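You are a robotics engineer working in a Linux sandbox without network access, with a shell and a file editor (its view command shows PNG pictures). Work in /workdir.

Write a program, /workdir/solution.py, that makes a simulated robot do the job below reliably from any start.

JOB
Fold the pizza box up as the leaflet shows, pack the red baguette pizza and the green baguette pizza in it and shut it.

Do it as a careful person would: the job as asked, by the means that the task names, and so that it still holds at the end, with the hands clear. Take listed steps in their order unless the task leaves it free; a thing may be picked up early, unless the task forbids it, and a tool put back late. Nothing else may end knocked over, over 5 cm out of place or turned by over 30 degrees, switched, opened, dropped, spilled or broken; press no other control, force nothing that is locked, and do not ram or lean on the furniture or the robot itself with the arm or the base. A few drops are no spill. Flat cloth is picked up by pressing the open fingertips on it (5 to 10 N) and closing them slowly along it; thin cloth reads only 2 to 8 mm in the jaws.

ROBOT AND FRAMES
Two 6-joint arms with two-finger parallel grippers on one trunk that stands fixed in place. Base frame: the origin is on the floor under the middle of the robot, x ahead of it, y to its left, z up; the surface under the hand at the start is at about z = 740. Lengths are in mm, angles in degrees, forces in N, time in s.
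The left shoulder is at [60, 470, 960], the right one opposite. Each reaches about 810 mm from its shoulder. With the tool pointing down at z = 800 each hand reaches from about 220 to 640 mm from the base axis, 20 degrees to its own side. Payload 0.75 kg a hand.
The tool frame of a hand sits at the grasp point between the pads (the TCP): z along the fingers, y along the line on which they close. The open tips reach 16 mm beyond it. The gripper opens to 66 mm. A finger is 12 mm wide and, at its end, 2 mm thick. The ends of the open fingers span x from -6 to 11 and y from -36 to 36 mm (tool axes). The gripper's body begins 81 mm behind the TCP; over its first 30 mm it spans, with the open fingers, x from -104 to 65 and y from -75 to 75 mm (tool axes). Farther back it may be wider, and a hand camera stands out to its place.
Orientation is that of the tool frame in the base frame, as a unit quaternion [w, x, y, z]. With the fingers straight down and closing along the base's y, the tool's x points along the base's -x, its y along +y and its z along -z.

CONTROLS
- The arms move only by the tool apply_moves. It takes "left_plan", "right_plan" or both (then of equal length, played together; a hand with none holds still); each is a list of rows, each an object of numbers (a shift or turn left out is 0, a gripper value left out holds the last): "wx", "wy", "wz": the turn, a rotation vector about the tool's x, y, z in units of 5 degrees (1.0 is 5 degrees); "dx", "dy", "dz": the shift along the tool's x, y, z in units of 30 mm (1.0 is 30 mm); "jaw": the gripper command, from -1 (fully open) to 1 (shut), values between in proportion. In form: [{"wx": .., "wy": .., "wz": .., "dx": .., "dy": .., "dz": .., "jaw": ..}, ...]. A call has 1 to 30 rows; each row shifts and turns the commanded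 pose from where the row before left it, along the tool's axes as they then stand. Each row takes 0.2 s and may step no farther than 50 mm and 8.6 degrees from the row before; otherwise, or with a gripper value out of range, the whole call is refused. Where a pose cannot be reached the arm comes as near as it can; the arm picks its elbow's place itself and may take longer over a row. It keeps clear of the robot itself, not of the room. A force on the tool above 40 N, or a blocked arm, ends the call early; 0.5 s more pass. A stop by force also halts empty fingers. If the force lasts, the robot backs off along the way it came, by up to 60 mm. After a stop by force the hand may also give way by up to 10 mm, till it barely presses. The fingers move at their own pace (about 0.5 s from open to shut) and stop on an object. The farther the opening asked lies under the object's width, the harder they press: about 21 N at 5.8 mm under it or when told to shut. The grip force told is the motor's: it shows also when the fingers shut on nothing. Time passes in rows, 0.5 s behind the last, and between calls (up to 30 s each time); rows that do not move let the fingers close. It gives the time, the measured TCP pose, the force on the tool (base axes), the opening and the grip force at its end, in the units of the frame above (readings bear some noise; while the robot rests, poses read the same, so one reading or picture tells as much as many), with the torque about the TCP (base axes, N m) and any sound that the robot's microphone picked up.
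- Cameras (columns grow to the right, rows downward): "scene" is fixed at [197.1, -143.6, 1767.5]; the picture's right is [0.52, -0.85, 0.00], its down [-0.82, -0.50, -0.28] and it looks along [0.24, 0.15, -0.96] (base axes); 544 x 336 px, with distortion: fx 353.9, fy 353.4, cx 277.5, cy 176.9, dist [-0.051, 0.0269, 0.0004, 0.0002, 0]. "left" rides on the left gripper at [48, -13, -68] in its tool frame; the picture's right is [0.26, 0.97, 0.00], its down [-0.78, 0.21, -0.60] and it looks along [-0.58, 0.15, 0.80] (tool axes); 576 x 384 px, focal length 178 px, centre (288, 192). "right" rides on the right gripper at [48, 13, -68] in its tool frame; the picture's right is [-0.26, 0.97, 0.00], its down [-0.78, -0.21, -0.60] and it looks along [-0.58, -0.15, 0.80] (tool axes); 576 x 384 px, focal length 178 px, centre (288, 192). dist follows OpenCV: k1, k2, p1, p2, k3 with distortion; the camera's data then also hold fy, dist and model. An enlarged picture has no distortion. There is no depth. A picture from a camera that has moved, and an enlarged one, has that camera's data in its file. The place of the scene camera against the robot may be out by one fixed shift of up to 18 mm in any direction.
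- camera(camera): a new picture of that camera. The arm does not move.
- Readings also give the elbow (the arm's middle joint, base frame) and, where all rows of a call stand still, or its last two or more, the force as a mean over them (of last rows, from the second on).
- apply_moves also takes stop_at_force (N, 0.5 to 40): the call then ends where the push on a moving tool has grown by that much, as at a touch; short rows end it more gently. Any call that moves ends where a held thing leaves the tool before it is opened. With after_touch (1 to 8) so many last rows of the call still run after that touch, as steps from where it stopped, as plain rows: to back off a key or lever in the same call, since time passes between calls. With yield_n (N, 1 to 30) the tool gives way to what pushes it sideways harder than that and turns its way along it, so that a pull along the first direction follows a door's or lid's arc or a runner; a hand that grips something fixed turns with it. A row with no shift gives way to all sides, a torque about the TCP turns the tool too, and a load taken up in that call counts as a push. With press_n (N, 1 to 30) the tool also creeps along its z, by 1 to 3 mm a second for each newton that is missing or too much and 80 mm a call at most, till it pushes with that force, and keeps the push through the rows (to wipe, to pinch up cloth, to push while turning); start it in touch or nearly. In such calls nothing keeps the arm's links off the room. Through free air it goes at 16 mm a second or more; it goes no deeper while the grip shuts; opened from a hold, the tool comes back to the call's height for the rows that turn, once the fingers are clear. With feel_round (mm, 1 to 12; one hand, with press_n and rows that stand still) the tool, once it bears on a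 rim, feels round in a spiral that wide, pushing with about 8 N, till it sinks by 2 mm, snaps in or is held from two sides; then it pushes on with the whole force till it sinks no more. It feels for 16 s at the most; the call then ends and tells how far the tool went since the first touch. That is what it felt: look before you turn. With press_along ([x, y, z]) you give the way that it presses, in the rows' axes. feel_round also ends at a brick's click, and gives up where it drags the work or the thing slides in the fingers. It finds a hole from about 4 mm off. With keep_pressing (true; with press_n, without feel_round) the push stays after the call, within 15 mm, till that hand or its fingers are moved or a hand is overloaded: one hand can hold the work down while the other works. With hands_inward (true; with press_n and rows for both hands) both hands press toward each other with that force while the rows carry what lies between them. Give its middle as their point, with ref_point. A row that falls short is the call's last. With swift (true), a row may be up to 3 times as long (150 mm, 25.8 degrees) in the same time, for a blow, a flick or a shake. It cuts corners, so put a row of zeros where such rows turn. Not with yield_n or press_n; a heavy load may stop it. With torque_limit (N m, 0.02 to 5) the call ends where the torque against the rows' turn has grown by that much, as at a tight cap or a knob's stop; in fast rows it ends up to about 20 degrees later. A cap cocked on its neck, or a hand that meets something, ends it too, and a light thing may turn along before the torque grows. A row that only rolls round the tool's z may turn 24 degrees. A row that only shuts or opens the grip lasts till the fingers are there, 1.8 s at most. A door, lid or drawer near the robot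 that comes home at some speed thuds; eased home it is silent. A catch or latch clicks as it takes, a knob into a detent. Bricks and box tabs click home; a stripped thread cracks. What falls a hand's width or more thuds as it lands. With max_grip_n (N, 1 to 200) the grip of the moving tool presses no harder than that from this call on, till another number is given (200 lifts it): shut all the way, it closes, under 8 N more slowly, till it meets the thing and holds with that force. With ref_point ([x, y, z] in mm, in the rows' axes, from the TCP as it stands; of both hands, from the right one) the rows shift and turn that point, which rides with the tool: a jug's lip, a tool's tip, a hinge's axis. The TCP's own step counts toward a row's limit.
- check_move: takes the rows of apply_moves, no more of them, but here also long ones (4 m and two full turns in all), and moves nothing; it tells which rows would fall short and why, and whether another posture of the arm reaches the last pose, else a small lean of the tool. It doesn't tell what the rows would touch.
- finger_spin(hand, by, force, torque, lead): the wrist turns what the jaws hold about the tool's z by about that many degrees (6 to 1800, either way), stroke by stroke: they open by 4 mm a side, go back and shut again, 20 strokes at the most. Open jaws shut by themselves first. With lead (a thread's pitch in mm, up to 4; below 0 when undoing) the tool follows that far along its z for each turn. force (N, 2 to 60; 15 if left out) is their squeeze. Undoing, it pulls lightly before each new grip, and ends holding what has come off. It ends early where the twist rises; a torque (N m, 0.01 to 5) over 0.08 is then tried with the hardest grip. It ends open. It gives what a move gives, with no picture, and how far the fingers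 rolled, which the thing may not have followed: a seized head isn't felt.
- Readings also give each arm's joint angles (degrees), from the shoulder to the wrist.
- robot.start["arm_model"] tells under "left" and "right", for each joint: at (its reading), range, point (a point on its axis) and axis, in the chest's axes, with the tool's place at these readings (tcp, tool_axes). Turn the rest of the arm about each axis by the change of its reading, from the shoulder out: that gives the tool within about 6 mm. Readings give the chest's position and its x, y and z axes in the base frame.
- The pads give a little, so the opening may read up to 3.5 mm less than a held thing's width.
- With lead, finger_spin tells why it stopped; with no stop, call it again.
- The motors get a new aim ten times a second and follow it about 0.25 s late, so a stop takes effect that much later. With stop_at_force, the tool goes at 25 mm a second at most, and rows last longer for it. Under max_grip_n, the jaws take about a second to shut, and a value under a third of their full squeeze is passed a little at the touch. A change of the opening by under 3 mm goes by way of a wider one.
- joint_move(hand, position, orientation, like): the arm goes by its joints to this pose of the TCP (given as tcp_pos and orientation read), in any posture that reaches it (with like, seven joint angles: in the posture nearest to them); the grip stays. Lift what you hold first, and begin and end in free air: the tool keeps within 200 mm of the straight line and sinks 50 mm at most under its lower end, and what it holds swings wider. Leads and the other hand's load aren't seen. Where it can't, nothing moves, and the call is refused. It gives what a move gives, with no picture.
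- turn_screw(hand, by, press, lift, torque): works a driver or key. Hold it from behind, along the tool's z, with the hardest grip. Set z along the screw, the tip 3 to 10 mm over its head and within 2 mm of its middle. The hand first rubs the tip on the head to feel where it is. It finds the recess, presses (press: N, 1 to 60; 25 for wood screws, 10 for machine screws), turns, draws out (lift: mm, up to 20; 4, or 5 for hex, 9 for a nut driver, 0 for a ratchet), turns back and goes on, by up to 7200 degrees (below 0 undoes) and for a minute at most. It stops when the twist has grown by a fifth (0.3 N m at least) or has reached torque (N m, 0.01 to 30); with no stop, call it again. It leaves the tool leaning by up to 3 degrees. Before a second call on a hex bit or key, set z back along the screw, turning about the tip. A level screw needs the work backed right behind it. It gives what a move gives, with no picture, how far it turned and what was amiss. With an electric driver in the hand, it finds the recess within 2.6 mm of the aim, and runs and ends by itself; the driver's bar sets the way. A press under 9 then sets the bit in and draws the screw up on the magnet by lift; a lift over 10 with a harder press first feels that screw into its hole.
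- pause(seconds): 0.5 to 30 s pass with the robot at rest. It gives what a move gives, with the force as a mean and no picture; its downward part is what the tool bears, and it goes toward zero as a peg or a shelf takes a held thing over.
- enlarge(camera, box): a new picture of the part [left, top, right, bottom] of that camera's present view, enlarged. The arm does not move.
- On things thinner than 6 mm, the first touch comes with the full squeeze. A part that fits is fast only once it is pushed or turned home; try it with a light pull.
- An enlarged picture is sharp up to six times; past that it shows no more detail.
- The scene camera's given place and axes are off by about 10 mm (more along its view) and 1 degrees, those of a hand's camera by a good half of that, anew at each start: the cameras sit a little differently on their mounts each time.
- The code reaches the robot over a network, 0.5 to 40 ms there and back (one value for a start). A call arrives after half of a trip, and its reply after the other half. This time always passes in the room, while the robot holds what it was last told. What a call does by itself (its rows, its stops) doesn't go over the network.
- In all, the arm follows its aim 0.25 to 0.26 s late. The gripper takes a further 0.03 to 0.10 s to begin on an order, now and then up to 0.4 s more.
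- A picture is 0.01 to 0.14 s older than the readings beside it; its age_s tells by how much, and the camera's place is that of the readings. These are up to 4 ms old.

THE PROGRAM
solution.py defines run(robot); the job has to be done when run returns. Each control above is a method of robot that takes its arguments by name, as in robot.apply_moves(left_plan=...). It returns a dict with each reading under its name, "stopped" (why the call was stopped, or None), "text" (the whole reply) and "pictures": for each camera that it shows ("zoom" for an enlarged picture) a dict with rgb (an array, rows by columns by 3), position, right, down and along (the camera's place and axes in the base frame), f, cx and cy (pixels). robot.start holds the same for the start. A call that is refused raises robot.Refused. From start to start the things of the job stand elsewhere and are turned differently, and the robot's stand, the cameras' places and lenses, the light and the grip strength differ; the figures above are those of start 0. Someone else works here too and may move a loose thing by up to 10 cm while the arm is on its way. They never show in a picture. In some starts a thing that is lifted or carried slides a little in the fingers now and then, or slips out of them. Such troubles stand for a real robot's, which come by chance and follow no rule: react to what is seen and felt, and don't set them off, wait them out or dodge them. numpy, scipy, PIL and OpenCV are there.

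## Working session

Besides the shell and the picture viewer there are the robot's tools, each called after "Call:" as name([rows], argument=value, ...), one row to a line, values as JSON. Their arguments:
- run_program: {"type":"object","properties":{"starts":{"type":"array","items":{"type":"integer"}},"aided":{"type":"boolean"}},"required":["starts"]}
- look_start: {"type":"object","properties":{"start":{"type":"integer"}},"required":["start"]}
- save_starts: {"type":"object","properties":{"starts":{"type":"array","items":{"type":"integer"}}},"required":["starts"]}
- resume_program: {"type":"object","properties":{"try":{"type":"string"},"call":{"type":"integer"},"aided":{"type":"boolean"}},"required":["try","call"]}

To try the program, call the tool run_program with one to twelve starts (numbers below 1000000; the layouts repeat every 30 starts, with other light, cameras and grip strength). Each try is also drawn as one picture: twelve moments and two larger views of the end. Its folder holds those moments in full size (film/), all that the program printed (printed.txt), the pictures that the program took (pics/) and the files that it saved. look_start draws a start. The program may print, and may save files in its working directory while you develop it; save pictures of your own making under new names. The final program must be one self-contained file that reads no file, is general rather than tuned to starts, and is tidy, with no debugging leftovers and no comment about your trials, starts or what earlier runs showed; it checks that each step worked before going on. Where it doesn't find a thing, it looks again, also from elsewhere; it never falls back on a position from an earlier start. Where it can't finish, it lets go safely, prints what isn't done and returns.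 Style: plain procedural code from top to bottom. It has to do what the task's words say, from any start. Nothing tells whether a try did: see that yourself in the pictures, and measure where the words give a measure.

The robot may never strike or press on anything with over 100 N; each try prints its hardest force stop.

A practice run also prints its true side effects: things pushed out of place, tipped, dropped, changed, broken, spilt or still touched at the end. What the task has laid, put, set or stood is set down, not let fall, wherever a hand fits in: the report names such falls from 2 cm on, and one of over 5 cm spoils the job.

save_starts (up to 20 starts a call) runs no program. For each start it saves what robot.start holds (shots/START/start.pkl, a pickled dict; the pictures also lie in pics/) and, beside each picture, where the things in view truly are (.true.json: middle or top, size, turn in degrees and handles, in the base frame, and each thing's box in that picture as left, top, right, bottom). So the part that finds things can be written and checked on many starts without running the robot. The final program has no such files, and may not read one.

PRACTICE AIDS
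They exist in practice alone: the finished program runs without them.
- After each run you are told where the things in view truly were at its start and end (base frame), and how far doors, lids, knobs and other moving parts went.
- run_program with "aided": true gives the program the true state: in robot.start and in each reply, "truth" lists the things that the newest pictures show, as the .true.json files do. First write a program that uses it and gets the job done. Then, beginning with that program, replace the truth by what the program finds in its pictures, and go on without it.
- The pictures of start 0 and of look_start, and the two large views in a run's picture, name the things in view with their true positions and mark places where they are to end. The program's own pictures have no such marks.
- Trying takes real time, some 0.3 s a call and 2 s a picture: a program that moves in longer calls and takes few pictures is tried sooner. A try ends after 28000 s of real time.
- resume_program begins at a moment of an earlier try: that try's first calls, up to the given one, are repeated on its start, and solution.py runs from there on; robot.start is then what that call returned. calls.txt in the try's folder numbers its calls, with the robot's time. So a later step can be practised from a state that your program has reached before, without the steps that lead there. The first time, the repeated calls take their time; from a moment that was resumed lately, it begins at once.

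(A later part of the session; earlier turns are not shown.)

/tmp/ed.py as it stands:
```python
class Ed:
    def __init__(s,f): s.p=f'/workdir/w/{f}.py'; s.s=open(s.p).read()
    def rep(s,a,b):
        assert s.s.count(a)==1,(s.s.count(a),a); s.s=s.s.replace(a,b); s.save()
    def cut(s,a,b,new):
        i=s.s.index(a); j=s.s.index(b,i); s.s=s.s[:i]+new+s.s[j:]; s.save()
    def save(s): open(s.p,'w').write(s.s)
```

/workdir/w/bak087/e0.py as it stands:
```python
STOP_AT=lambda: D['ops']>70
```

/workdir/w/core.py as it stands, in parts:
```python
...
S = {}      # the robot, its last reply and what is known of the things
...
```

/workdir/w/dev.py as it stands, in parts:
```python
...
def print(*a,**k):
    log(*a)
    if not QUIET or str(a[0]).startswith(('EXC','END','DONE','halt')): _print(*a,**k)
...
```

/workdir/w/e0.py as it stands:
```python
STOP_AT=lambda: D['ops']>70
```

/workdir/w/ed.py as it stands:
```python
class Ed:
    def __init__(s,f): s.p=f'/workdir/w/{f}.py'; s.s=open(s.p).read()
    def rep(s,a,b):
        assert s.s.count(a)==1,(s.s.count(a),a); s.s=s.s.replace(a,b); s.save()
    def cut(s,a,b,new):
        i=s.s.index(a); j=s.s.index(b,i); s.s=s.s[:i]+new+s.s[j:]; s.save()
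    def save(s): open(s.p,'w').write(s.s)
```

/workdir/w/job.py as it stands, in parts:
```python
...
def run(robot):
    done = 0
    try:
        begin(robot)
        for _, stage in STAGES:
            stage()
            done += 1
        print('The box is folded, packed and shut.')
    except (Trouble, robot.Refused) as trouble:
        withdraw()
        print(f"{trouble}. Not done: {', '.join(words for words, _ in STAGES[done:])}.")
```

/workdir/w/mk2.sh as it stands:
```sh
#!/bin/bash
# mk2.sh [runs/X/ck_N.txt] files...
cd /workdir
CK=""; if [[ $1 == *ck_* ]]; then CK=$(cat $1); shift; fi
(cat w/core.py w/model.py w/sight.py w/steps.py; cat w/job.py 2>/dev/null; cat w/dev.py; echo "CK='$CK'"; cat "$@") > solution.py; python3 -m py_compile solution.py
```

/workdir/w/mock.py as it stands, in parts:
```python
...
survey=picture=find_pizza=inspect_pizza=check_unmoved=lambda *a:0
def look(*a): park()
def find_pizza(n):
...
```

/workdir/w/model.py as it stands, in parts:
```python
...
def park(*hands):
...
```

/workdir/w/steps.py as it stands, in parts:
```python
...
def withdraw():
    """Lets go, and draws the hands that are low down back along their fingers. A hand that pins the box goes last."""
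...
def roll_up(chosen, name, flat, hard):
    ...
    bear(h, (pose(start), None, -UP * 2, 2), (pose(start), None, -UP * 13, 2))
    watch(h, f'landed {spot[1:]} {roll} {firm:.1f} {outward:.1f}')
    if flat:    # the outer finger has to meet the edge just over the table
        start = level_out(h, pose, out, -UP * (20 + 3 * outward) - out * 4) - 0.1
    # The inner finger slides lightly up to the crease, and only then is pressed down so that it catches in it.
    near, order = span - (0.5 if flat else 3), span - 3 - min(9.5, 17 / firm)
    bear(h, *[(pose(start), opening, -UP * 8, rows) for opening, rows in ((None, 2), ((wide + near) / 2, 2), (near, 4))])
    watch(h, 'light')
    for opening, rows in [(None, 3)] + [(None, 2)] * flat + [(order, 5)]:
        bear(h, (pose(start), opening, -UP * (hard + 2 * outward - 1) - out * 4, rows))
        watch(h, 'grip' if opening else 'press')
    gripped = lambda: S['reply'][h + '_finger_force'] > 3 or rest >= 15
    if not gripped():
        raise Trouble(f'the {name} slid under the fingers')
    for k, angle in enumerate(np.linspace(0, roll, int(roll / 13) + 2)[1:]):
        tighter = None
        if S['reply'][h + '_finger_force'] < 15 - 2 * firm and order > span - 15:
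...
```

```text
truly, at the start (base frame, mm): pizza box middle [476.0, 216.0, 741.0], turned -18.0 degrees; red baguette pizza middle [379.0, -83.0, 761.0], turned 105.0 degrees; pizza box inside top [477.0, 217.0, 743.0], turned -18.0 degrees; green baguette pizza middle [393.0, -150.0, 761.0], turned 100.0 degrees; pizza box left side middle [364.0, 252.0, 741.0], turned to 0.0 degrees (shut 90.0, open 0.0); pizza box left front ear middle [327.0, 135.0, 741.0], turned to -0.0 degrees (shut 90.0, open 0.0); pizza box front wall middle [439.0, 98.0, 741.0], turned to -0.0 degrees (shut 90.0, open 0.0); pizza box wall top middle [430.0, 70.0, 741.0], turned to -0.0 degrees (shut 90.0, open 0.0); pizza box inner wall middle [421.0, 42.0, 741.0], turned to -0.0 degrees (shut 90.0, open 0.0); pizza box left back ear middle [402.0, 368.0, 741.0], turned to 0.0 degrees (shut 90.0, open 0.0); pizza box back wall middle [514.0, 333.0, 741.0], turned to -0.0 degrees (shut 90.0, open 0.0); serving board middle [386.0, -116.0, 746.0], turned 102.0 degrees; pizza box right side middle [589.0, 179.0, 741.0], turned to 0.0 degrees (shut 90.0, open 0.0); pizza box right front ear middle [551.0, 63.0, 741.0], turned to -0.0 degrees (shut 90.0, open 0.0); pizza box right back ear middle [626.0, 296.0, 741.0], turned to 0.0 degrees (shut 90.0, open 0.0); pizza box left lid wing middle [448.0, 482.0, 741.0], turned to 0.0 degrees (shut 90.0, open 0.0)
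truly, at the end (base frame, mm): pizza box middle [487.0, 211.0, 741.0], turned -18.0 degrees; red baguette pizza middle [379.0, -83.0, 761.0], turned 105.0 degrees; pizza box inside top [487.0, 213.0, 743.0], turned -18.0 degrees; green baguette pizza middle [393.0, -150.0, 761.0], turned 100.0 degrees; pizza box left side middle [375.0, 247.0, 746.0], turned to 10.3 degrees (shut 90.0, open 0.0); pizza box left back ear middle [412.0, 364.0, 746.0], turned to 0.0 degrees (shut 90.0, open 0.0); pizza box left front ear middle [337.0, 130.0, 746.0], turned to 0.0 degrees (shut 90.0, open 0.0); pizza box back wall middle [525.0, 328.0, 742.0], turned to 0.1 degrees (shut 90.0, open 0.0); pizza box front wall middle [449.0, 94.0, 742.0], turned to 0.4 degrees (shut 90.0, open 0.0); pizza box wall top middle [440.0, 65.0, 742.0], turned to -0.0 degrees (shut 90.0, open 0.0); pizza box inner wall middle [431.0, 37.0, 742.0], turned to -0.0 degrees (shut 90.0, open 0.0); pizza box right side middle [599.0, 175.0, 742.0], turned to 0.0 degrees (shut 90.0, open 0.0); pizza box left lid wing middle [459.0, 477.0, 742.0], turned to 0.0 degrees (shut 90.0, open 0.0); pizza box right back ear middle [637.0, 291.0, 742.0], turned to 0.2 degrees (shut 90.0, open 0.0); pizza box right front ear middle [561.0, 58.0, 742.0], turned to 0.0 degrees (shut 90.0, open 0.0); pizza box lid middle [561.0, 441.0, 742.0], turned to -0.1 degrees (shut 90.0, open 0.0)
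truly, parts that move: pizza box left side turns from 90 (shut) to 0 (open) degrees: 0 at the start, 0 to 24.4 on the way, 10.3 at the end; pizza box left front ear turns from 90 (shut) to 0 (open) degrees: -0 at the start, -0 to -0 on the way, 0 at the end; pizza box front wall turns from 90 (shut) to 0 (open) degrees: -0 at the start, -0 to 0.4 on the way, 0.4 at the end; pizza box wall top turns from 90 (shut) to 0 (open) degrees: -0 at the start, -0 to -0 on the way, -0 at the end; pizza box inner wall turns from 90 (shut) to 0 (open) degrees: -0 at the start, -0 to -0 on the way, -0 at the end; pizza box left back ear turns from 90 (shut) to 0 (open) degrees: 0 at the start, 0 to 0 on the way, 0 at the end; pizza box back wall turns from 90 (shut) to 0 (open) degrees: -0 at the start, -0 to 0.1 on the way, 0.1 at the end; pizza box right side turns from 90 (shut) to 0 (open) degrees: 0 at the start, 0 to 0 on the way, 0 at the end
EXC TypeError("can't multiply sequence by non-int of type 'numpy.bool'") [('fold_sides', 2028), ('crease', 2010), ('perform', 2001), ('attempt', 2188), ('attempt', 1988), ('lift', 1358), ('roll_up', 1330)]
END 256s cpu 19 sim 154.7 calls 76

start 58: the program ran to its end; ended at 160 s after 77 calls; force stops 0; side effects: pizza box is still touched; pizza box right side is still touched; picture: runs/090_start58/film.png
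truly, at the start (base frame, mm): pizza box middle [427.0, 247.0, 741.0], turned -8.0 degrees; red baguette pizza middle [406.0, -94.0, 761.0], turned 95.0 degrees; pizza box inside top [428.0, 248.0, 743.0], turned -8.0 degrees; green baguette pizza middle [408.0, -162.0, 761.0], turned 90.0 degrees; serving board middle [407.0, -128.0, 746.0], turned 92.0 degrees; pizza box left side middle [310.0, 262.0, 741.0], turned to 0.0 degrees (shut 90.0, open 0.0); pizza box left front ear middle [294.0, 141.0, 741.0], turned to -0.0 degrees (shut 90.0, open 0.0); pizza box front wall middle [411.0, 125.0, 741.0], turned to -0.0 degrees (shut 90.0, open 0.0); pizza box wall top middle [407.0, 95.0, 741.0], turned to -0.0 degrees (shut 90.0, open 0.0); pizza box inner wall middle [403.0, 66.0, 741.0], turned to -0.0 degrees (shut 90.0, open 0.0); pizza box left back ear middle [327.0, 384.0, 741.0], turned to 0.0 degrees (shut 90.0, open 0.0); pizza box back wall middle [444.0, 369.0, 741.0], turned to -0.0 degrees (shut 90.0, open 0.0); red napkin middle [386.0, -352.0, 757.0], its own corners [[403.0, -422.0, 741.0], [484.0, -327.0, 764.0], [423.0, -228.0, 741.0], [308.0, -362.0, 741.0]], 34% lying open; pizza box right side middle [545.0, 231.0, 741.0], turned to 0.0 degrees (shut 90.0, open 0.0); pizza box right front ear middle [528.0, 110.0, 741.0], turned to -0.0 degrees (shut 90.0, open 0.0); pizza box right back ear middle [561.0, 353.0, 741.0], turned to 0.0 degrees (shut 90.0, open 0.0)
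truly, at the end (base frame, mm): pizza box middle [416.0, 248.0, 741.0], turned -7.0 degrees; red baguette pizza middle [406.0, -94.0, 761.0], turned 95.0 degrees; pizza box inside top [416.0, 249.0, 743.0], turned -7.0 degrees; green baguette pizza middle [408.0, -162.0, 761.0], turned 90.0 degrees; pizza box right side middle [533.0, 233.0, 745.0], turned to 8.4 degrees (shut 90.0, open 0.0); pizza box right back ear middle [548.0, 355.0, 745.0], turned to 0.1 degrees (shut 90.0, open 0.0); pizza box right front ear middle [518.0, 111.0, 745.0], turned to 0.1 degrees (shut 90.0, open 0.0); pizza box back wall middle [431.0, 370.0, 742.0], turned to 0.1 degrees (shut 90.0, open 0.0); pizza box front wall middle [401.0, 125.0, 742.0], turned to 0.2 degrees (shut 90.0, open 0.0); pizza box wall top middle [397.0, 96.0, 742.0], turned to -0.0 degrees (shut 90.0, open 0.0); pizza box inner wall middle [394.0, 66.0, 742.0], turned to -0.0 degrees (shut 90.0, open 0.0); pizza box left side middle [299.0, 262.0, 742.0], turned to 0.0 degrees (shut 90.0, open 0.0); pizza box right lid wing middle [554.0, 477.0, 742.0], turned to 0.0 degrees (shut 90.0, open 0.0); pizza box leaflet middle [773.0, 136.0, 873.0], turned -104.0 degrees; pizza box left back ear middle [314.0, 384.0, 742.0], turned to 0.0 degrees (shut 90.0, open 0.0); pizza box left front ear middle [284.0, 141.0, 742.0], turned to 0.1 degrees (shut 90.0, open 0.0)
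truly, parts that move: pizza box left side turns from 90 (shut) to 0 (open) degrees: 0 at the start, 0 to 0 on the way, 0 at the end; pizza box left front ear turns from 90 (shut) to 0 (open) degrees: -0 at the start, -0 to 0.1 on the way, 0.1 at the end; pizza box front wall turns from 90 (shut) to 0 (open) degrees: -0 at the start, -0 to 0.2 on the way, 0.2 at the end; pizza box wall top turns from 90 (shut) to 0 (open) degrees: -0 at the start, -0 to -0 on the way, -0 at the end; pizza box inner wall turns from 90 (shut) to 0 (open) degrees: -0 at the start, -0 to -0 on the way, -0 at the end; pizza box left back ear turns from 90 (shut) to 0 (open) degrees: 0 at the start, 0 to 0 on the way, 0 at the end; pizza box back wall turns from 90 (shut) to 0 (open) degrees: -0 at the start, -0 to 0.2 on the way, 0.1 at the end; pizza box right side turns from 90 (shut) to 0 (open) degrees: 0 at the start, 0 to 24.3 on the way, 8.4 at the end
EXC TypeError("can't multiply sequence by non-int of type 'numpy.bool'") [('fold_sides', 2028), ('crease', 2010), ('perform', 2001), ('attempt', 2188), ('attempt', 1988), ('lift', 1358), ('roll_up', 1330)]
END 259s cpu 19 sim 159.5 calls 77

start 59: the program ran to its end; ended at 155 s after 77 calls; force stops 0; side effects: pizza box is still touched; pizza box left side is still touched; picture: runs/090_start59/film.png
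truly, at the start (base frame, mm): pizza box middle [426.0, 96.0, 741.0], turned -13.0 degrees; red baguette pizza middle [553.0, -252.0, 761.0], turned 75.0 degrees; pizza box inside top [426.0, 97.0, 743.0], turned -13.0 degrees; green baguette pizza middle [532.0, -316.0, 761.0], turned 70.0 degrees; pizza box left side middle [311.0, 122.0, 741.0], turned to 0.0 degrees (shut 90.0, open 0.0); pizza box left front ear middle [284.0, 2.0, 741.0], turned to -0.0 degrees (shut 90.0, open 0.0); pizza box front wall middle [399.0, -25.0, 741.0], turned to -0.0 degrees (shut 90.0, open 0.0); pizza box wall top middle [392.0, -54.0, 741.0], turned to -0.0 degrees (shut 90.0, open 0.0); pizza box inner wall middle [386.0, -82.0, 741.0], turned to -0.0 degrees (shut 90.0, open 0.0); pizza box left back ear middle [338.0, 241.0, 741.0], turned to 0.0 degrees (shut 90.0, open 0.0); pizza box back wall middle [453.0, 216.0, 741.0], turned to -0.0 degrees (shut 90.0, open 0.0); pizza box right side middle [541.0, 70.0, 741.0], turned to 0.0 degrees (shut 90.0, open 0.0); pizza box right front ear middle [514.0, -50.0, 741.0], turned to -0.0 degrees (shut 90.0, open 0.0); pizza box right back ear middle [568.0, 189.0, 741.0], turned to 0.0 degrees (shut 90.0, open 0.0); serving board middle [543.0, -284.0, 746.0], turned 72.0 degrees; pizza box left lid wing middle [375.0, 358.0, 741.0], turned to 0.0 degrees (shut 90.0, open 0.0)
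truly, at the end (base frame, mm): pizza box middle [434.0, 93.0, 741.0], turned -12.0 degrees; red baguette pizza middle [553.0, -252.0, 761.0], turned 75.0 degrees; pizza box inside top [434.0, 95.0, 743.0], turned -12.0 degrees; green baguette pizza middle [532.0, -316.0, 761.0], turned 70.0 degrees; pizza box left side middle [319.0, 119.0, 746.0], turned to 9.7 degrees (shut 90.0, open 0.0); pizza box left back ear middle [346.0, 238.0, 746.0], turned to 0.1 degrees (shut 90.0, open 0.0); pizza box left front ear middle [293.0, -1.0, 746.0], turned to -0.0 degrees (shut 90.0, open 0.0); pizza box back wall middle [461.0, 214.0, 742.0], turned to 0.2 degrees (shut 90.0, open 0.0); pizza box front wall middle [407.0, -27.0, 742.0], turned to 0.3 degrees (shut 90.0, open 0.0); pizza box wall top middle [401.0, -56.0, 742.0], turned to -0.0 degrees (shut 90.0, open 0.0); pizza box left lid wing middle [382.0, 356.0, 742.0], turned to 0.2 degrees (shut 90.0, open 0.0); pizza box inner wall middle [395.0, -85.0, 742.0], turned to -0.0 degrees (shut 90.0, open 0.0); pizza box right side middle [549.0, 68.0, 742.0], turned to 0.0 degrees (shut 90.0, open 0.0); pizza box lid middle [486.0, 329.0, 742.0], turned to -0.2 degrees (shut 90.0, open 0.0); pizza box right back ear middle [576.0, 187.0, 742.0], turned to 0.3 degrees (shut 90.0, open 0.0); pizza box right front ear middle [523.0, -52.0, 742.0], turned to 0.1 degrees (shut 90.0, open 0.0)
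truly, parts that move: pizza box left side turns from 90 (shut) to 0 (open) degrees: 0 at the start, 0 to 24.3 on the way, 9.7 at the end; pizza box left front ear turns from 90 (shut) to 0 (open) degrees: -0 at the start, -0 to -0 on the way, -0 at the end; pizza box front wall turns from 90 (shut) to 0 (open) degrees: -0 at the start, -0 to 0.3 on the way, 0.3 at the end; pizza box wall top turns from 90 (shut) to 0 (open) degrees: -0 at the start, -0 to -0 on the way, -0 at the end; pizza box inner wall turns from 90 (shut) to 0 (open) degrees: -0 at the start, -0 to -0 on the way, -0 at the end; pizza box left back ear turns from 90 (shut) to 0 (open) degrees: 0 at the start, 0 to 0.1 on the way, 0.1 at the end; pizza box back wall turns from 90 (shut) to 0 (open) degrees: -0 at the start, -0 to 0.5 on the way, 0.2 at the end; pizza box right side turns from 90 (shut) to 0 (open) degrees: 0 at the start, 0 to 0 on the way, 0 at the end
EXC TypeError("can't multiply sequence by non-int of type 'numpy.bool'") [('fold_sides', 2028), ('crease', 2010), ('perform', 2001), ('attempt', 2188), ('attempt', 1988), ('lift', 1358), ('roll_up', 1330)]
END 266s cpu 19 sim 154.8 calls 77

start 31: the program ran to its end; ended at 149 s after 75 calls; force stops 0; side effects: pizza box is still touched; pizza box right side is still touched; picture: runs/090_start31/film.png
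truly, at the start (base frame, mm): pizza box middle [397.0, 144.0, 741.0], turned -18.0 degrees; red baguette pizza middle [487.0, -152.0, 761.0], turned 91.0 degrees; pizza box inside top [398.0, 145.0, 743.0], turned -18.0 degrees; green baguette pizza middle [485.0, -220.0, 761.0], turned 86.0 degrees; pizza box inner wall middle [340.0, -29.0, 741.0], turned to -0.0 degrees (shut 90.0, open 0.0); pizza box wall top middle [349.0, -2.0, 741.0], turned to -0.0 degrees (shut 90.0, open 0.0); serving board middle [486.0, -186.0, 746.0], turned 88.0 degrees; pizza box front wall middle [358.0, 27.0, 741.0], turned to -0.0 degrees (shut 90.0, open 0.0); pizza box right front ear middle [470.0, -10.0, 741.0], turned to -0.0 degrees (shut 90.0, open 0.0); pizza box left front ear middle [247.0, 65.0, 741.0], turned to -0.0 degrees (shut 90.0, open 0.0); pizza box left side middle [285.0, 181.0, 741.0], turned to 0.0 degrees (shut 90.0, open 0.0); red napkin middle [336.0, -402.0, 757.0], its own corners [[353.0, -472.0, 741.0], [434.0, -377.0, 764.0], [373.0, -279.0, 741.0], [257.0, -412.0, 741.0]], 34% lying open; pizza box left back ear middle [324.0, 297.0, 741.0], turned to 0.0 degrees (shut 90.0, open 0.0); pizza box right side middle [509.0, 106.0, 741.0], turned to 0.0 degrees (shut 90.0, open 0.0); pizza box back wall middle [436.0, 261.0, 741.0], turned to -0.0 degrees (shut 90.0, open 0.0); yellow dish cloth middle [564.0, -403.0, 754.0], its own corners [[664.0, -404.0, 751.0], [613.0, -365.0, 741.0], [461.0, -377.0, 741.0], [583.0, -517.0, 742.0]], 37% lying open
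truly, at the end (base frame, mm): pizza box middle [387.0, 150.0, 741.0], turned -19.0 degrees; red baguette pizza middle [487.0, -152.0, 761.0], turned 91.0 degrees; pizza box inside top [387.0, 151.0, 743.0], turned -19.0 degrees; green baguette pizza middle [485.0, -220.0, 761.0], turned 86.0 degrees; pizza box right side middle [498.0, 111.0, 746.0], turned to 9.5 degrees (shut 90.0, open 0.0); pizza box right back ear middle [538.0, 227.0, 746.0], turned to 0.1 degrees (shut 90.0, open 0.0); pizza box right front ear middle [457.0, -5.0, 746.0], turned to -0.0 degrees (shut 90.0, open 0.0); pizza box back wall middle [427.0, 266.0, 741.0], turned to 0.0 degrees (shut 90.0, open 0.0); pizza box front wall middle [346.0, 33.0, 742.0], turned to 0.1 degrees (shut 90.0, open 0.0); pizza box wall top middle [336.0, 5.0, 742.0], turned to -0.0 degrees (shut 90.0, open 0.0); pizza box inner wall middle [326.0, -23.0, 742.0], turned to -0.0 degrees (shut 90.0, open 0.0); pizza box left side middle [275.0, 189.0, 742.0], turned to 0.0 degrees (shut 90.0, open 0.0); pizza box right lid wing middle [569.0, 345.0, 742.0], turned to 0.0 degrees (shut 90.0, open 0.0); red napkin middle [336.0, -402.0, 757.0], its own corners [[353.0, -472.0, 741.0], [434.0, -377.0, 764.0], [373.0, -279.0, 741.0], [257.0, -412.0, 741.0]], 34% lying open; pizza box left back ear middle [315.0, 304.0, 742.0], turned to 0.2 degrees (shut 90.0, open 0.0); pizza box left front ear middle [235.0, 73.0, 742.0], turned to 0.1 degrees (shut 90.0, open 0.0)
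truly, parts that move: pizza box inner wall turns from 90 (shut) to 0 (open) degrees: -0 at the start, -0 to -0 on the way, -0 at the end; pizza box wall top turns from 90 (shut) to 0 (open) degrees: -0 at the start, -0 to -0 on the way, -0 at the end; pizza box front wall turns from 90 (shut) to 0 (open) degrees: -0 at the start, -0 to 0.1 on the way, 0.1 at the end; pizza box right front ear turns from 90 (shut) to 0 (open) degrees: -0 at the start, -0 to -0 on the way, -0 at the end; pizza box left front ear turns from 90 (shut) to 0 (open) degrees: -0 at the start, -0 to 0.1 on the way, 0.1 at the end; pizza box left side turns from 90 (shut) to 0 (open) degrees: 0 at the start, 0 to 0 on the way, 0 at the end; pizza box left back ear turns from 90 (shut) to 0 (open) degrees: 0 at the start, 0 to 0.2 on the way, 0.2 at the end; pizza box right side turns from 90 (shut) to 0 (open) degrees: 0 at the start, 0 to 24.6 on the way, 9.5 at the end
EXC TypeError("can't multiply sequence by non-int of type 'numpy.bool'") [('fold_sides', 2028), ('crease', 2010), ('perform', 2001), ('attempt', 2188), ('attempt', 1988), ('lift', 1358), ('roll_up', 1330)]
END 252s cpu 19 sim 149.0 calls 75

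start 32: the program ran to its end; ended at 159 s after 78 calls; force stops 0; side effects: pizza box is still touched; pizza box right side is still touched; picture: runs/090_start32/film.png
truly, at the start (base frame, mm): pizza box middle [354.0, 122.0, 741.0], turned -10.0 degrees; red baguette pizza middle [568.0, -178.0, 761.0], turned -81.0 degrees; pizza box inside top [354.0, 123.0, 743.0], turned -10.0 degrees; green baguette pizza middle [561.0, -110.0, 761.0], turned -86.0 degrees; pizza box back wall middle [374.0, 243.0, 741.0], turned to -0.0 degrees (shut 90.0, open 0.0); pizza box right back ear middle [491.0, 222.0, 741.0], turned to 0.0 degrees (shut 90.0, open 0.0); pizza box right side middle [470.0, 102.0, 741.0], turned to 0.0 degrees (shut 90.0, open 0.0); pizza box lid middle [394.0, 359.0, 741.0], turned to 0.0 degrees (shut 90.0, open 0.0); pizza box right lid wing middle [501.0, 345.0, 741.0], turned to 0.0 degrees (shut 90.0, open 0.0); pizza box left back ear middle [258.0, 262.0, 741.0], turned to 0.0 degrees (shut 90.0, open 0.0); pizza box left side middle [237.0, 142.0, 741.0], turned to 0.0 degrees (shut 90.0, open 0.0); pizza box inner wall middle [323.0, -58.0, 741.0], turned to -0.0 degrees (shut 90.0, open 0.0); pizza box wall top middle [328.0, -29.0, 741.0], turned to -0.0 degrees (shut 90.0, open 0.0); pizza box front wall middle [333.0, 0.0, 741.0], turned to -0.0 degrees (shut 90.0, open 0.0); pizza box right front ear middle [449.0, -19.0, 741.0], turned to -0.0 degrees (shut 90.0, open 0.0); pizza box left lid wing middle [289.0, 381.0, 741.0], turned to 0.0 degrees (shut 90.0, open 0.0)
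truly, at the end (base frame, mm): pizza box middle [343.0, 123.0, 741.0], turned -10.0 degrees; red baguette pizza middle [568.0, -178.0, 761.0], turned -81.0 degrees; pizza box inside top [344.0, 125.0, 743.0], turned -10.0 degrees; green baguette pizza middle [561.0, -110.0, 761.0], turned -86.0 degrees; pizza box right side middle [459.0, 104.0, 746.0], turned to 9.9 degrees (shut 90.0, open 0.0); pizza box right front ear middle [439.0, -17.0, 746.0], turned to -0.0 degrees (shut 90.0, open 0.0); pizza box right back ear middle [480.0, 224.0, 746.0], turned to 0.1 degrees (shut 90.0, open 0.0); pizza box front wall middle [323.0, 2.0, 742.0], turned to 0.1 degrees (shut 90.0, open 0.0); pizza box wall top middle [318.0, -28.0, 742.0], turned to -0.0 degrees (shut 90.0, open 0.0); pizza box back wall middle [364.0, 245.0, 741.0], turned to 0.0 degrees (shut 90.0, open 0.0); pizza box inner wall middle [313.0, -57.0, 742.0], turned to -0.0 degrees (shut 90.0, open 0.0); pizza box left side middle [227.0, 143.0, 742.0], turned to 0.0 degrees (shut 90.0, open 0.0); serving board middle [564.0, -144.0, 746.0], turned -84.0 degrees; red napkin middle [336.0, -402.0, 757.0], its own corners [[353.0, -472.0, 741.0], [434.0, -377.0, 764.0], [373.0, -279.0, 741.0], [257.0, -412.0, 741.0]], 34% lying open; pizza box left front ear middle [207.0, 22.0, 742.0], turned to 0.2 degrees (shut 90.0, open 0.0); pizza box right lid wing middle [490.0, 347.0, 742.0], turned to 0.0 degrees (shut 90.0, open 0.0)
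truly, parts that move: pizza box back wall turns from 90 (shut) to 0 (open) degrees: -0 at the start, -0 to 0.1 on the way, 0 at the end; pizza box right back ear turns from 90 (shut) to 0 (open) degrees: 0 at the start, 0 to 0.1 on the way, 0.1 at the end; pizza box right side turns from 90 (shut) to 0 (open) degrees: 0 at the start, 0 to 24.4 on the way, 9.9 at the end; pizza box lid turns from 90 (shut) to 0 (open) degrees: 0 at the start, 0 to 0 on the way, 0 at the end; pizza box right lid wing turns from 90 (shut) to 0 (open) degrees: 0 at the start, 0 to 0 on the way, 0 at the end; pizza box left back ear turns from 90 (shut) to 0 (open) degrees: 0 at the start, 0 to 0 on the way, 0 at the end; pizza box left side turns from 90 (shut) to 0 (open) degrees: 0 at the start, 0 to 0 on the way, 0 at the end; pizza box inner wall turns from 90 (shut) to 0 (open) degrees: -0 at the start, -0 to -0 on the way, -0 at the end
EXC TypeError("can't multiply sequence by non-int of type 'numpy.bool'") [('fold_sides', 2028), ('crease', 2010), ('perform', 2001), ('attempt', 2188), ('attempt', 1988), ('lift', 1358), ('roll_up', 1330)]
END 256s cpu 18 sim 158.9 calls 78

start 33: the program ran to its end; ended at 159 s after 77 calls; force stops 0; side effects: pizza box is still touched; pizza box right side is still touched; picture: runs/090_start33/film.png
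truly, at the start (base frame, mm): pizza box middle [385.0, 139.0, 741.0], turned 23.0 degrees; red baguette pizza middle [452.0, -131.0, 761.0], turned 92.0 degrees; pizza box inside top [385.0, 140.0, 743.0], turned 23.0 degrees; green baguette pizza middle [450.0, -199.0, 761.0], turned 87.0 degrees; pizza box left side middle [277.0, 92.0, 741.0], turned to 0.0 degrees (shut 90.0, open 0.0); pizza box back wall middle [336.0, 252.0, 741.0], turned to -0.0 degrees (shut 90.0, open 0.0); pizza box left back ear middle [228.0, 204.0, 741.0], turned to 0.0 degrees (shut 90.0, open 0.0); pizza box front wall middle [434.0, 26.0, 741.0], turned to -0.0 degrees (shut 90.0, open 0.0); pizza box left front ear middle [326.0, -21.0, 741.0], turned to -0.0 degrees (shut 90.0, open 0.0); pizza box right side middle [494.0, 186.0, 741.0], turned to 0.0 degrees (shut 90.0, open 0.0); pizza box wall top middle [446.0, -2.0, 741.0], turned to -0.0 degrees (shut 90.0, open 0.0); pizza box right back ear middle [445.0, 298.0, 741.0], turned to 0.0 degrees (shut 90.0, open 0.0); pizza box inner wall middle [458.0, -29.0, 741.0], turned to -0.0 degrees (shut 90.0, open 0.0); serving board middle [451.0, -165.0, 746.0], turned 89.0 degrees; pizza box right front ear middle [542.0, 73.0, 741.0], turned to -0.0 degrees (shut 90.0, open 0.0); pizza box lid middle [290.0, 360.0, 741.0], turned to 0.0 degrees (shut 90.0, open 0.0)
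truly, at the end (base frame, mm): pizza box middle [380.0, 136.0, 741.0], turned 23.0 degrees; red baguette pizza middle [452.0, -131.0, 761.0], turned 92.0 degrees; pizza box inside top [379.0, 138.0, 743.0], turned 23.0 degrees; green baguette pizza middle [450.0, -199.0, 761.0], turned 87.0 degrees; pizza box right side middle [488.0, 183.0, 742.0], turned to 1.0 degrees (shut 90.0, open 0.0); pizza box right front ear middle [537.0, 71.0, 742.0], turned to 0.4 degrees (shut 90.0, open 0.0); pizza box right back ear middle [440.0, 296.0, 742.0], turned to 0.3 degrees (shut 90.0, open 0.0); pizza box front wall middle [429.0, 23.0, 742.0], turned to 0.3 degrees (shut 90.0, open 0.0); pizza box wall top middle [441.0, -4.0, 742.0], turned to -0.0 degrees (shut 90.0, open 0.0); pizza box back wall middle [331.0, 250.0, 742.0], turned to 0.0 degrees (shut 90.0, open 0.0); pizza box inner wall middle [452.0, -31.0, 742.0], turned to -0.0 degrees (shut 90.0, open 0.0); pizza box left side middle [271.0, 90.0, 742.0], turned to -0.0 degrees (shut 90.0, open 0.0); red napkin middle [336.0, -402.0, 757.0], its own corners [[353.0, -472.0, 741.0], [434.0, -377.0, 764.0], [373.0, -279.0, 741.0], [257.0, -412.0, 741.0]], 34% lying open; pizza box left front ear middle [320.0, -23.0, 742.0], turned to 0.0 degrees (shut 90.0, open 0.0); pizza box right lid wing middle [382.0, 404.0, 741.0], turned to 0.0 degrees (shut 90.0, open 0.0); pizza box left back ear middle [223.0, 202.0, 742.0], turned to 0.1 degrees (shut 90.0, open 0.0)
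truly, parts that move: pizza box left side turns from 90 (shut) to 0 (open) degrees: 0 at the start, 0 to 0 on the way, -0 at the end; pizza box back wall turns from 90 (shut) to 0 (open) degrees: -0 at the start, -0 to 0.2 on the way, 0 at the end; pizza box left back ear turns from 90 (shut) to 0 (open) degrees: 0 at the start, 0 to 0.1 on the way, 0.1 at the end; pizza box front wall turns from 90 (shut) to 0 (open) degrees: -0 at the start, -0 to 0.3 on the way, 0.3 at the end; pizza box left front ear turns from 90 (shut) to 0 (open) degrees: -0 at the start, -0 to -0 on the way, 0 at the end; pizza box right side turns from 90 (shut) to 0 (open) degrees: 0 at the start, 0 to 13.1 on the way, 1 at the end; pizza box wall top turns from 90 (shut) to 0 (open) degrees: -0 at the start, -0 to -0 on the way, -0 at the end; pizza box right back ear turns from 90 (shut) to 0 (open) degrees: 0 at the start, 0 to 0.3 on the way, 0.3 at the end
EXC TypeError("can't multiply sequence by non-int of type 'numpy.bool'") [('fold_sides', 2028), ('crease', 2010), ('perform', 2001), ('attempt', 2188), ('attempt', 1988), ('lift', 1358), ('roll_up', 1330)]
END 260s cpu 19 sim 158.7 calls 77

start 35: the program ran to its end; ended at 155 s after 78 calls; force stops 0; side effects: pizza box is still touched; pizza box right side is still touched; picture: runs/090_start35/film.png
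truly, at the start (base frame, mm): pizza box middle [336.0, -21.0, 741.0], turned -2.0 degrees; red baguette pizza middle [342.0, -296.0, 761.0], turned 105.0 degrees; pizza box inside top [336.0, -19.0, 743.0], turned -2.0 degrees; green baguette pizza middle [356.0, -362.0, 761.0], turned 100.0 degrees; pizza box back wall middle [341.0, 102.0, 741.0], turned to -0.0 degrees (shut 90.0, open 0.0); pizza box right side middle [454.0, -26.0, 741.0], turned to 0.0 degrees (shut 90.0, open 0.0); pizza box left side middle [218.0, -17.0, 741.0], turned to 0.0 degrees (shut 90.0, open 0.0); pizza box right back ear middle [459.0, 97.0, 741.0], turned to 0.0 degrees (shut 90.0, open 0.0); serving board middle [349.0, -329.0, 746.0], turned 102.0 degrees; pizza box front wall middle [332.0, -144.0, 741.0], turned to -0.0 degrees (shut 90.0, open 0.0); pizza box left back ear middle [223.0, 106.0, 741.0], turned to 0.0 degrees (shut 90.0, open 0.0); pizza box right front ear middle [449.0, -148.0, 741.0], turned to -0.0 degrees (shut 90.0, open 0.0); pizza box wall top middle [330.0, -174.0, 741.0], turned to -0.0 degrees (shut 90.0, open 0.0); pizza box left front ear middle [214.0, -139.0, 741.0], turned to -0.0 degrees (shut 90.0, open 0.0); pizza box inner wall middle [329.0, -203.0, 741.0], turned to -0.0 degrees (shut 90.0, open 0.0); pizza box lid middle [345.0, 220.0, 741.0], turned to 0.0 degrees (shut 90.0, open 0.0)
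truly, at the end (base frame, mm): pizza box middle [328.0, -18.0, 742.0], turned -4.0 degrees; pizza box inside top [328.0, -16.0, 743.0], turned -4.0 degrees; green baguette pizza middle [356.0, -362.0, 761.0], turned 100.0 degrees; pizza box right side middle [445.0, -26.0, 746.0], turned to 9.8 degrees (shut 90.0, open 0.0); pizza box right front ear middle [437.0, -148.0, 746.0], turned to 0.0 degrees (shut 90.0, open 0.0); pizza box front wall middle [319.0, -141.0, 742.0], turned to 0.3 degrees (shut 90.0, open 0.0); pizza box right back ear middle [453.0, 96.0, 746.0], turned to 0.0 degrees (shut 90.0, open 0.0); pizza box wall top middle [317.0, -171.0, 742.0], turned to 0.0 degrees (shut 90.0, open 0.0); pizza box inner wall middle [315.0, -200.0, 742.0], turned to -0.0 degrees (shut 90.0, open 0.0); pizza box back wall middle [336.0, 105.0, 742.0], turned to 0.0 degrees (shut 90.0, open 0.0); pizza box left side middle [210.0, -10.0, 742.0], turned to -0.0 degrees (shut 90.0, open 0.0); pizza box left front ear middle [202.0, -132.0, 742.0], turned to 0.1 degrees (shut 90.0, open 0.0); serving board middle [349.0, -329.0, 746.0], turned 102.0 degrees; brown pot lid middle [391.0, 502.0, 747.0], turned 90.0 degrees; pizza box right lid wing middle [452.0, 219.0, 742.0], turned to 0.1 degrees (shut 90.0, open 0.0); pizza box left back ear middle [218.0, 112.0, 742.0], turned to 0.0 degrees (shut 90.0, open 0.0)
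truly, parts that move: pizza box back wall turns from 90 (shut) to 0 (open) degrees: -0 at the start, -0 to 0.1 on the way, 0 at the end; pizza box right side turns from 90 (shut) to 0 (open) degrees: 0 at the start, 0 to 24.3 on the way, 9.8 at the end; pizza box left side turns from 90 (shut) to 0 (open) degrees: 0 at the start, 0 to 0 on the way, -0 at the end; pizza box right back ear turns from 90 (shut) to 0 (open) degrees: 0 at the start, 0 to 0 on the way, 0 at the end; pizza box front wall turns from 90 (shut) to 0 (open) degrees: -0 at the start, -0 to 0.3 on the way, 0.3 at the end; pizza box left back ear turns from 90 (shut) to 0 (open) degrees: 0 at the start, 0 to 0 on the way, 0 at the end; pizza box right front ear turns from 90 (shut) to 0 (open) degrees: -0 at the start, -0 to -0 on the way, 0 at the end; pizza box wall top turns from 90 (shut) to 0 (open) degrees: -0 at the start, -0 to -0 on the way, 0 at the end
EXC TypeError("can't multiply sequence by non-int of type 'numpy.bool'") [('fold_sides', 2028), ('crease', 2010), ('perform', 2001), ('attempt', 2188), ('attempt', 1988), ('lift', 1358), ('roll_up', 1330)]
END 256s cpu 18 sim 155.2 calls 78
```

```bash
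cd /workdir; cat > /tmp/p3.py <<'EOF'
exec(open('/workdir/w/ed.py').read())
e=Ed('steps')
e.rep("    for opening, rows in [(None, 3)] + [(None, 2)] * flat + [(order, 5)]:","    for opening, rows in ((None, 3), (None, 2), (order, 5)) if flat else ((None, 3), (order, 5)):")
e=Ed('mock')
e.rep("def look(*a): park()","def look(*a): park(); S['fold'].update({n:np.float64(a) for n,a in S['fold'].items()})")
e=Ed('job')
e.rep("    except (Trouble, robot.Refused) as trouble:\n        withdraw()\n        print(f\"{trouble}. Not","    except Exception as trouble:\n        withdraw()\n        print(f\"{trouble}. Not")
EOF
python3 /tmp/p3.py; w/mk2.sh w/e0.py; timeout 200 python3 w/mock.py 23 | cut -c1-900
```

```text
23 [cal 0 0.00 0.00 368,83,25 edge 210.0 ['red', 'green'] 1s] >400,100,0 [TEXT click click] packred:r-2 >385,85,0 packgreen:r-4 [DONE] [END 26s cpu 27 sim 0 calls 602] 26s
```

Call:
run_program(starts=[48,53,54,55,56,57,58,59,31,32,33,35], aided=true)

```text
start 48: the program ran to its end; ended at 1784 s after 937 calls; force stops 4, the hardest at 40 N; side effects: none; picture: runs/091_start48/film.png
truly, at the start (base frame, mm): pizza box middle [335.0, 122.0, 741.0], turned 5.0 degrees; red baguette pizza middle [360.0, -152.0, 761.0], turned 83.0 degrees; pizza box inside top [335.0, 124.0, 743.0], turned 5.0 degrees; green baguette pizza middle [348.0, -219.0, 761.0], turned 78.0 degrees; pizza box back wall middle [323.0, 245.0, 741.0], turned to -0.0 degrees (shut 90.0, open 0.0); serving board middle [354.0, -185.0, 746.0], turned 80.0 degrees; pizza box right back ear middle [441.0, 255.0, 741.0], turned to 0.0 degrees (shut 90.0, open 0.0); pizza box right side middle [452.0, 133.0, 741.0], turned to 0.0 degrees (shut 90.0, open 0.0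); pizza box inner wall middle [352.0, -60.0, 741.0], turned to -0.0 degrees (shut 90.0, open 0.0); pizza box wall top middle [349.0, -31.0, 741.0], turned to -0.0 degrees (shut 90.0, open 0.0); pizza box left back ear middle [206.0, 233.0, 741.0], turned to 0.0 degrees (shut 90.0, open 0.0); pizza box left side middle [217.0, 111.0, 741.0], turned to -0.0 degrees (shut 90.0, open 0.0); pizza box lid middle [312.0, 362.0, 741.0], turned to 0.0 degrees (shut 90.0, open 0.0); pizza box right lid wing middle [419.0, 376.0, 741.0], turned to 0.0 degrees (shut 90.0, open 0.0); pizza box front wall middle [346.0, -1.0, 741.0], turned to -0.0 degrees (shut 90.0, open 0.0); pizza box left front ear middle [229.0, -11.0, 741.0], turned to -0.0 degrees (shut 90.0, open 0.0)
truly, at the end (base frame, mm): pizza box middle [400.0, 102.0, 741.0], turned -10.0 degrees; pizza box inside top [400.0, 104.0, 743.0], turned -10.0 degrees; red napkin middle [336.0, -402.0, 757.0], its own corners [[353.0, -472.0, 741.0], [434.0, -377.0, 764.0], [373.0, -279.0, 741.0], [257.0, -412.0, 741.0]], 34% lying open; brown pot lid middle [391.0, 652.0, 747.0], turned 90.0 degrees; brown pot lid middle [391.0, 740.0, 747.0], turned 90.0 degrees; blue pot lid middle [486.0, 652.0, 747.0], turned 90.0 degrees; serving board middle [354.0, -186.0, 746.0], turned 80.0 degrees; red pot lid middle [486.0, 740.0, 747.0], turned 90.0 degrees; yellow dish cloth middle [564.0, -403.0, 754.0], its own corners [[664.0, -404.0, 751.0], [613.0, -365.0, 741.0], [461.0, -377.0, 741.0], [583.0, -517.0, 742.0]], 37% lying open; yoghurt maker middle [379.0, 930.0, 761.0], turned -90.0 degrees; timer knob middle [576.0, 730.0, 749.0], turned -20.0 degrees
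truly, parts that move: pizza box back wall turns from 90 (shut) to 0 (open) degrees: -0 at the start, -1.2 to 90.5 on the way, 87.7 at the end; pizza box right back ear turns from 90 (shut) to 0 (open) degrees: 0 at the start, -50.1 to 163.1 on the way, 89.5 at the end; pizza box right side turns from 90 (shut) to 0 (open) degrees: 0 at the start, 0 to 154.6 on the way, 89.7 at the end; pizza box inner wall turns from 90 (shut) to 0 (open) degrees: -0 at the start, -0.1 to 109.5 on the way, 89 at the end; pizza box wall top turns from 90 (shut) to 0 (open) degrees: -0 at the start, -0.5 to 97.6 on the way, 90.2 at the end; pizza box left back ear turns from 90 (shut) to 0 (open) degrees: 0 at the start, -26.3 to 153.6 on the way, 89.5 at the end; pizza box left side turns from 90 (shut) to 0 (open) degrees: -0 at the start, -0 to 147.3 on the way, 89.6 at the end; pizza box lid turns from 90 (shut) to 0 (open) degrees: 0 at the start, -1.5 to 94.2 on the way, 94.2 at the end
DONE
END 2136s cpu 193 sim 1783.7 calls 937

start 53: the program ran to its end; ended at 1701 s after 896 calls; force stops 1, the hardest at 40 N; side effects: none; picture: runs/091_start53/film.png
truly, at the start (base frame, mm): pizza box middle [368.0, 83.0, 741.0], turned 25.0 degrees; red baguette pizza middle [487.0, -228.0, 761.0], turned 124.0 degrees; pizza box inside top [367.0, 84.0, 743.0], turned 25.0 degrees; green baguette pizza middle [522.0, -286.0, 761.0], turned 119.0 degrees; serving board middle [505.0, -257.0, 746.0], turned 121.0 degrees; pizza box inner wall middle [446.0, -83.0, 741.0], turned to -0.0 degrees (shut 90.0, open 0.0); pizza box left side middle [261.0, 32.0, 741.0], turned to 0.0 degrees (shut 90.0, open 0.0); red napkin middle [336.0, -502.0, 757.0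], its own corners [[353.0, -572.0, 741.0], [434.0, -477.0, 764.0], [373.0, -379.0, 741.0], [257.0, -512.0, 741.0]], 34% lying open; pizza box back wall middle [316.0, 194.0, 741.0], turned to -0.0 degrees (shut 90.0, open 0.0); pizza box left front ear middle [314.0, -78.0, 741.0], turned to -0.0 degrees (shut 90.0, open 0.0); pizza box wall top middle [433.0, -56.0, 741.0], turned to -0.0 degrees (shut 90.0, open 0.0); pizza box front wall middle [421.0, -29.0, 741.0], turned to -0.0 degrees (shut 90.0, open 0.0); pizza box left back ear middle [209.0, 143.0, 741.0], turned to 0.0 degrees (shut 90.0, open 0.0); pizza box right side middle [475.0, 133.0, 741.0], turned to 0.0 degrees (shut 90.0, open 0.0); yellow dish cloth middle [564.0, -503.0, 754.0], its own corners [[664.0, -504.0, 751.0], [613.0, -465.0, 741.0], [461.0, -477.0, 741.0], [583.0, -617.0, 742.0]], 37% lying open; pizza box right back ear middle [423.0, 244.0, 741.0], turned to 0.0 degrees (shut 90.0, open 0.0)
truly, at the end (base frame, mm): pizza box middle [400.0, 72.0, 741.0], turned 10.0 degrees; red baguette pizza middle [408.0, 42.0, 752.0], turned -77.0 degrees; pizza box inside top [399.0, 73.0, 743.0], turned 10.0 degrees; green baguette pizza middle [396.0, 105.0, 752.0], turned -80.0 degrees; red napkin middle [336.0, -502.0, 757.0], its own corners [[353.0, -572.0, 741.0], [434.0, -477.0, 764.0], [373.0, -379.0, 741.0], [257.0, -512.0, 741.0]], 34% lying open; brown pot lid middle [391.0, 552.0, 747.0], turned 90.0 degrees; brown pot lid middle [391.0, 640.0, 747.0], turned 90.0 degrees; blue pot lid middle [486.0, 552.0, 747.0], turned 90.0 degrees; red pot lid middle [486.0, 640.0, 747.0], turned 90.0 degrees; serving board middle [505.0, -257.0, 746.0], turned 121.0 degrees; yoghurt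 maker middle [379.0, 830.0, 761.0], turned -90.0 degrees; yellow dish cloth middle [564.0, -503.0, 754.0], its own corners [[664.0, -504.0, 751.0], [613.0, -465.0, 741.0], [461.0, -477.0, 741.0], [583.0, -617.0, 742.0]], 37% lying open; timer knob middle [576.0, 630.0, 749.0], turned -20.0 degrees; pizza box left front ear middle [355.0, -31.0, 768.0], turned to 89.6 degrees (shut 90.0, open 0.0)
truly, parts that move: pizza box inner wall turns from 90 (shut) to 0 (open) degrees: -0 at the start, -0.1 to 109.7 on the way, 90.1 at the end; pizza box left side turns from 90 (shut) to 0 (open) degrees: 0 at the start, 0 to 147.3 on the way, 89.6 at the end; pizza box back wall turns from 90 (shut) to 0 (open) degrees: -0 at the start, -1.2 to 90.5 on the way, 88.3 at the end; pizza box left front ear turns from 90 (shut) to 0 (open) degrees: -0 at the start, -26.3 to 148.9 on the way, 89.6 at the end; pizza box wall top turns from 90 (shut) to 0 (open) degrees: -0 at the start, -0.1 to 98.2 on the way, 89.1 at the end; pizza box front wall turns from 90 (shut) to 0 (open) degrees: -0 at the start, -1 to 90.7 on the way, 89.5 at the end; pizza box left back ear turns from 90 (shut) to 0 (open) degrees: 0 at the start, -26.7 to 152.7 on the way, 89.6 at the end; pizza box right side turns from 90 (shut) to 0 (open) degrees: 0 at the start, 0 to 153.5 on the way, 89.6 at the end
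DONE
END 1887s cpu 167 sim 1701.3 calls 896

start 54: the program ran to its end; ended at 1974 s after 1070 calls; force stops 1, the hardest at 40 N; side effects: none; picture: runs/091_start54/film.png
truly, at the start (base frame, mm): pizza box middle [373.0, 101.0, 741.0], turned -18.0 degrees; red baguette pizza middle [488.0, -137.0, 761.0], turned 112.0 degrees; pizza box inside top [373.0, 102.0, 743.0], turned -18.0 degrees; green baguette pizza middle [510.0, -201.0, 761.0], turned 107.0 degrees; pizza box inner wall middle [316.0, -73.0, 741.0], turned to -0.0 degrees (shut 90.0, open 0.0); pizza box left front ear middle [222.0, 21.0, 741.0], turned to -0.0 degrees (shut 90.0, open 0.0); pizza box left side middle [261.0, 137.0, 741.0], turned to 0.0 degrees (shut 90.0, open 0.0); pizza box wall top middle [325.0, -45.0, 741.0], turned to -0.0 degrees (shut 90.0, open 0.0); pizza box front wall middle [334.0, -17.0, 741.0], turned to -0.0 degrees (shut 90.0, open 0.0); pizza box right front ear middle [447.0, -53.0, 741.0], turned to -0.0 degrees (shut 90.0, open 0.0); serving board middle [499.0, -169.0, 746.0], turned 109.0 degrees; pizza box left back ear middle [299.0, 254.0, 741.0], turned to 0.0 degrees (shut 90.0, open 0.0); red napkin middle [336.0, -402.0, 757.0], its own corners [[353.0, -472.0, 741.0], [434.0, -377.0, 764.0], [373.0, -279.0, 741.0], [257.0, -412.0, 741.0]], 34% lying open; pizza box back wall middle [411.0, 218.0, 741.0], turned to -0.0 degrees (shut 90.0, open 0.0); pizza box right side middle [485.0, 64.0, 741.0], turned to 0.0 degrees (shut 90.0, open 0.0); pizza box right back ear middle [523.0, 180.0, 741.0], turned to 0.0 degrees (shut 90.0, open 0.0)
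truly, at the end (base frame, mm): pizza box middle [405.0, 85.0, 741.0], turned 0.0 degrees; red baguette pizza middle [433.0, 89.0, 752.0], turned -178.0 degrees; pizza box inside top [405.0, 87.0, 743.0], turned 0.0 degrees; green baguette pizza middle [374.0, 91.0, 752.0], turned -179.0 degrees; pizza box lid flap middle [403.0, 358.0, 914.0], turned to 60.3 degrees (shut 90.0, open 0.0); red napkin middle [336.0, -402.0, 757.0], its own corners [[353.0, -472.0, 741.0], [434.0, -377.0, 764.0], [373.0, -279.0, 741.0], [257.0, -412.0, 741.0]], 34% lying open; pizza box lid middle [404.0, 294.0, 832.0], turned to 6.4 degrees (shut 90.0, open 0.0); pizza box right lid wing middle [491.0, 283.0, 850.0], turned to 89.5 degrees (shut 90.0, open 0.0); pizza box left back ear middle [342.0, 178.0, 768.0], turned to 89.3 degrees (shut 90.0, open 0.0); blue pot lid middle [486.0, 652.0, 747.0], turned 90.0 degrees; pizza box back wall middle [404.0, 204.0, 757.0], turned to 34.9 degrees (shut 90.0, open 0.0); yellow dish cloth middle [564.0, -403.0, 754.0], its own corners [[664.0, -404.0, 751.0], [613.0, -365.0, 741.0], [461.0, -377.0, 741.0], [583.0, -517.0, 742.0]], 37% lying open; serving board middle [505.0, -176.0, 746.0], turned 111.0 degrees; pizza box right back ear middle [467.0, 178.0, 768.0], turned to 91.4 degrees (shut 90.0, open 0.0)
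truly, parts that move: pizza box inner wall turns from 90 (shut) to 0 (open) degrees: -0 at the start, -0.1 to 109.4 on the way, 88.8 at the end; pizza box left front ear turns from 90 (shut) to 0 (open) degrees: -0 at the start, -26 to 147.9 on the way, 89.6 at the end; pizza box left side turns from 90 (shut) to 0 (open) degrees: 0 at the start, 0 to 147.3 on the way, 89.4 at the end; pizza box wall top turns from 90 (shut) to 0 (open) degrees: -0 at the start, -0 to 97.2 on the way, 90.5 at the end; pizza box front wall turns from 90 (shut) to 0 (open) degrees: -0 at the start, -0.2 to 90.8 on the way, 89.5 at the end; pizza box right front ear turns from 90 (shut) to 0 (open) degrees: -0 at the start, -15.6 to 136.9 on the way, 89.6 at the end; pizza box left back ear turns from 90 (shut) to 0 (open) degrees: 0 at the start, -26.4 to 153 on the way, 89.3 at the end; pizza box back wall turns from 90 (shut) to 0 (open) degrees: -0 at the start, -1.1 to 90.5 on the way, 34.9 at the end
EXC Trouble('the pizzas do not lie in the box') [('pack_pizzas', 2080), ('until', 604)]
END 2356s cpu 229 sim 1974.1 calls 1070

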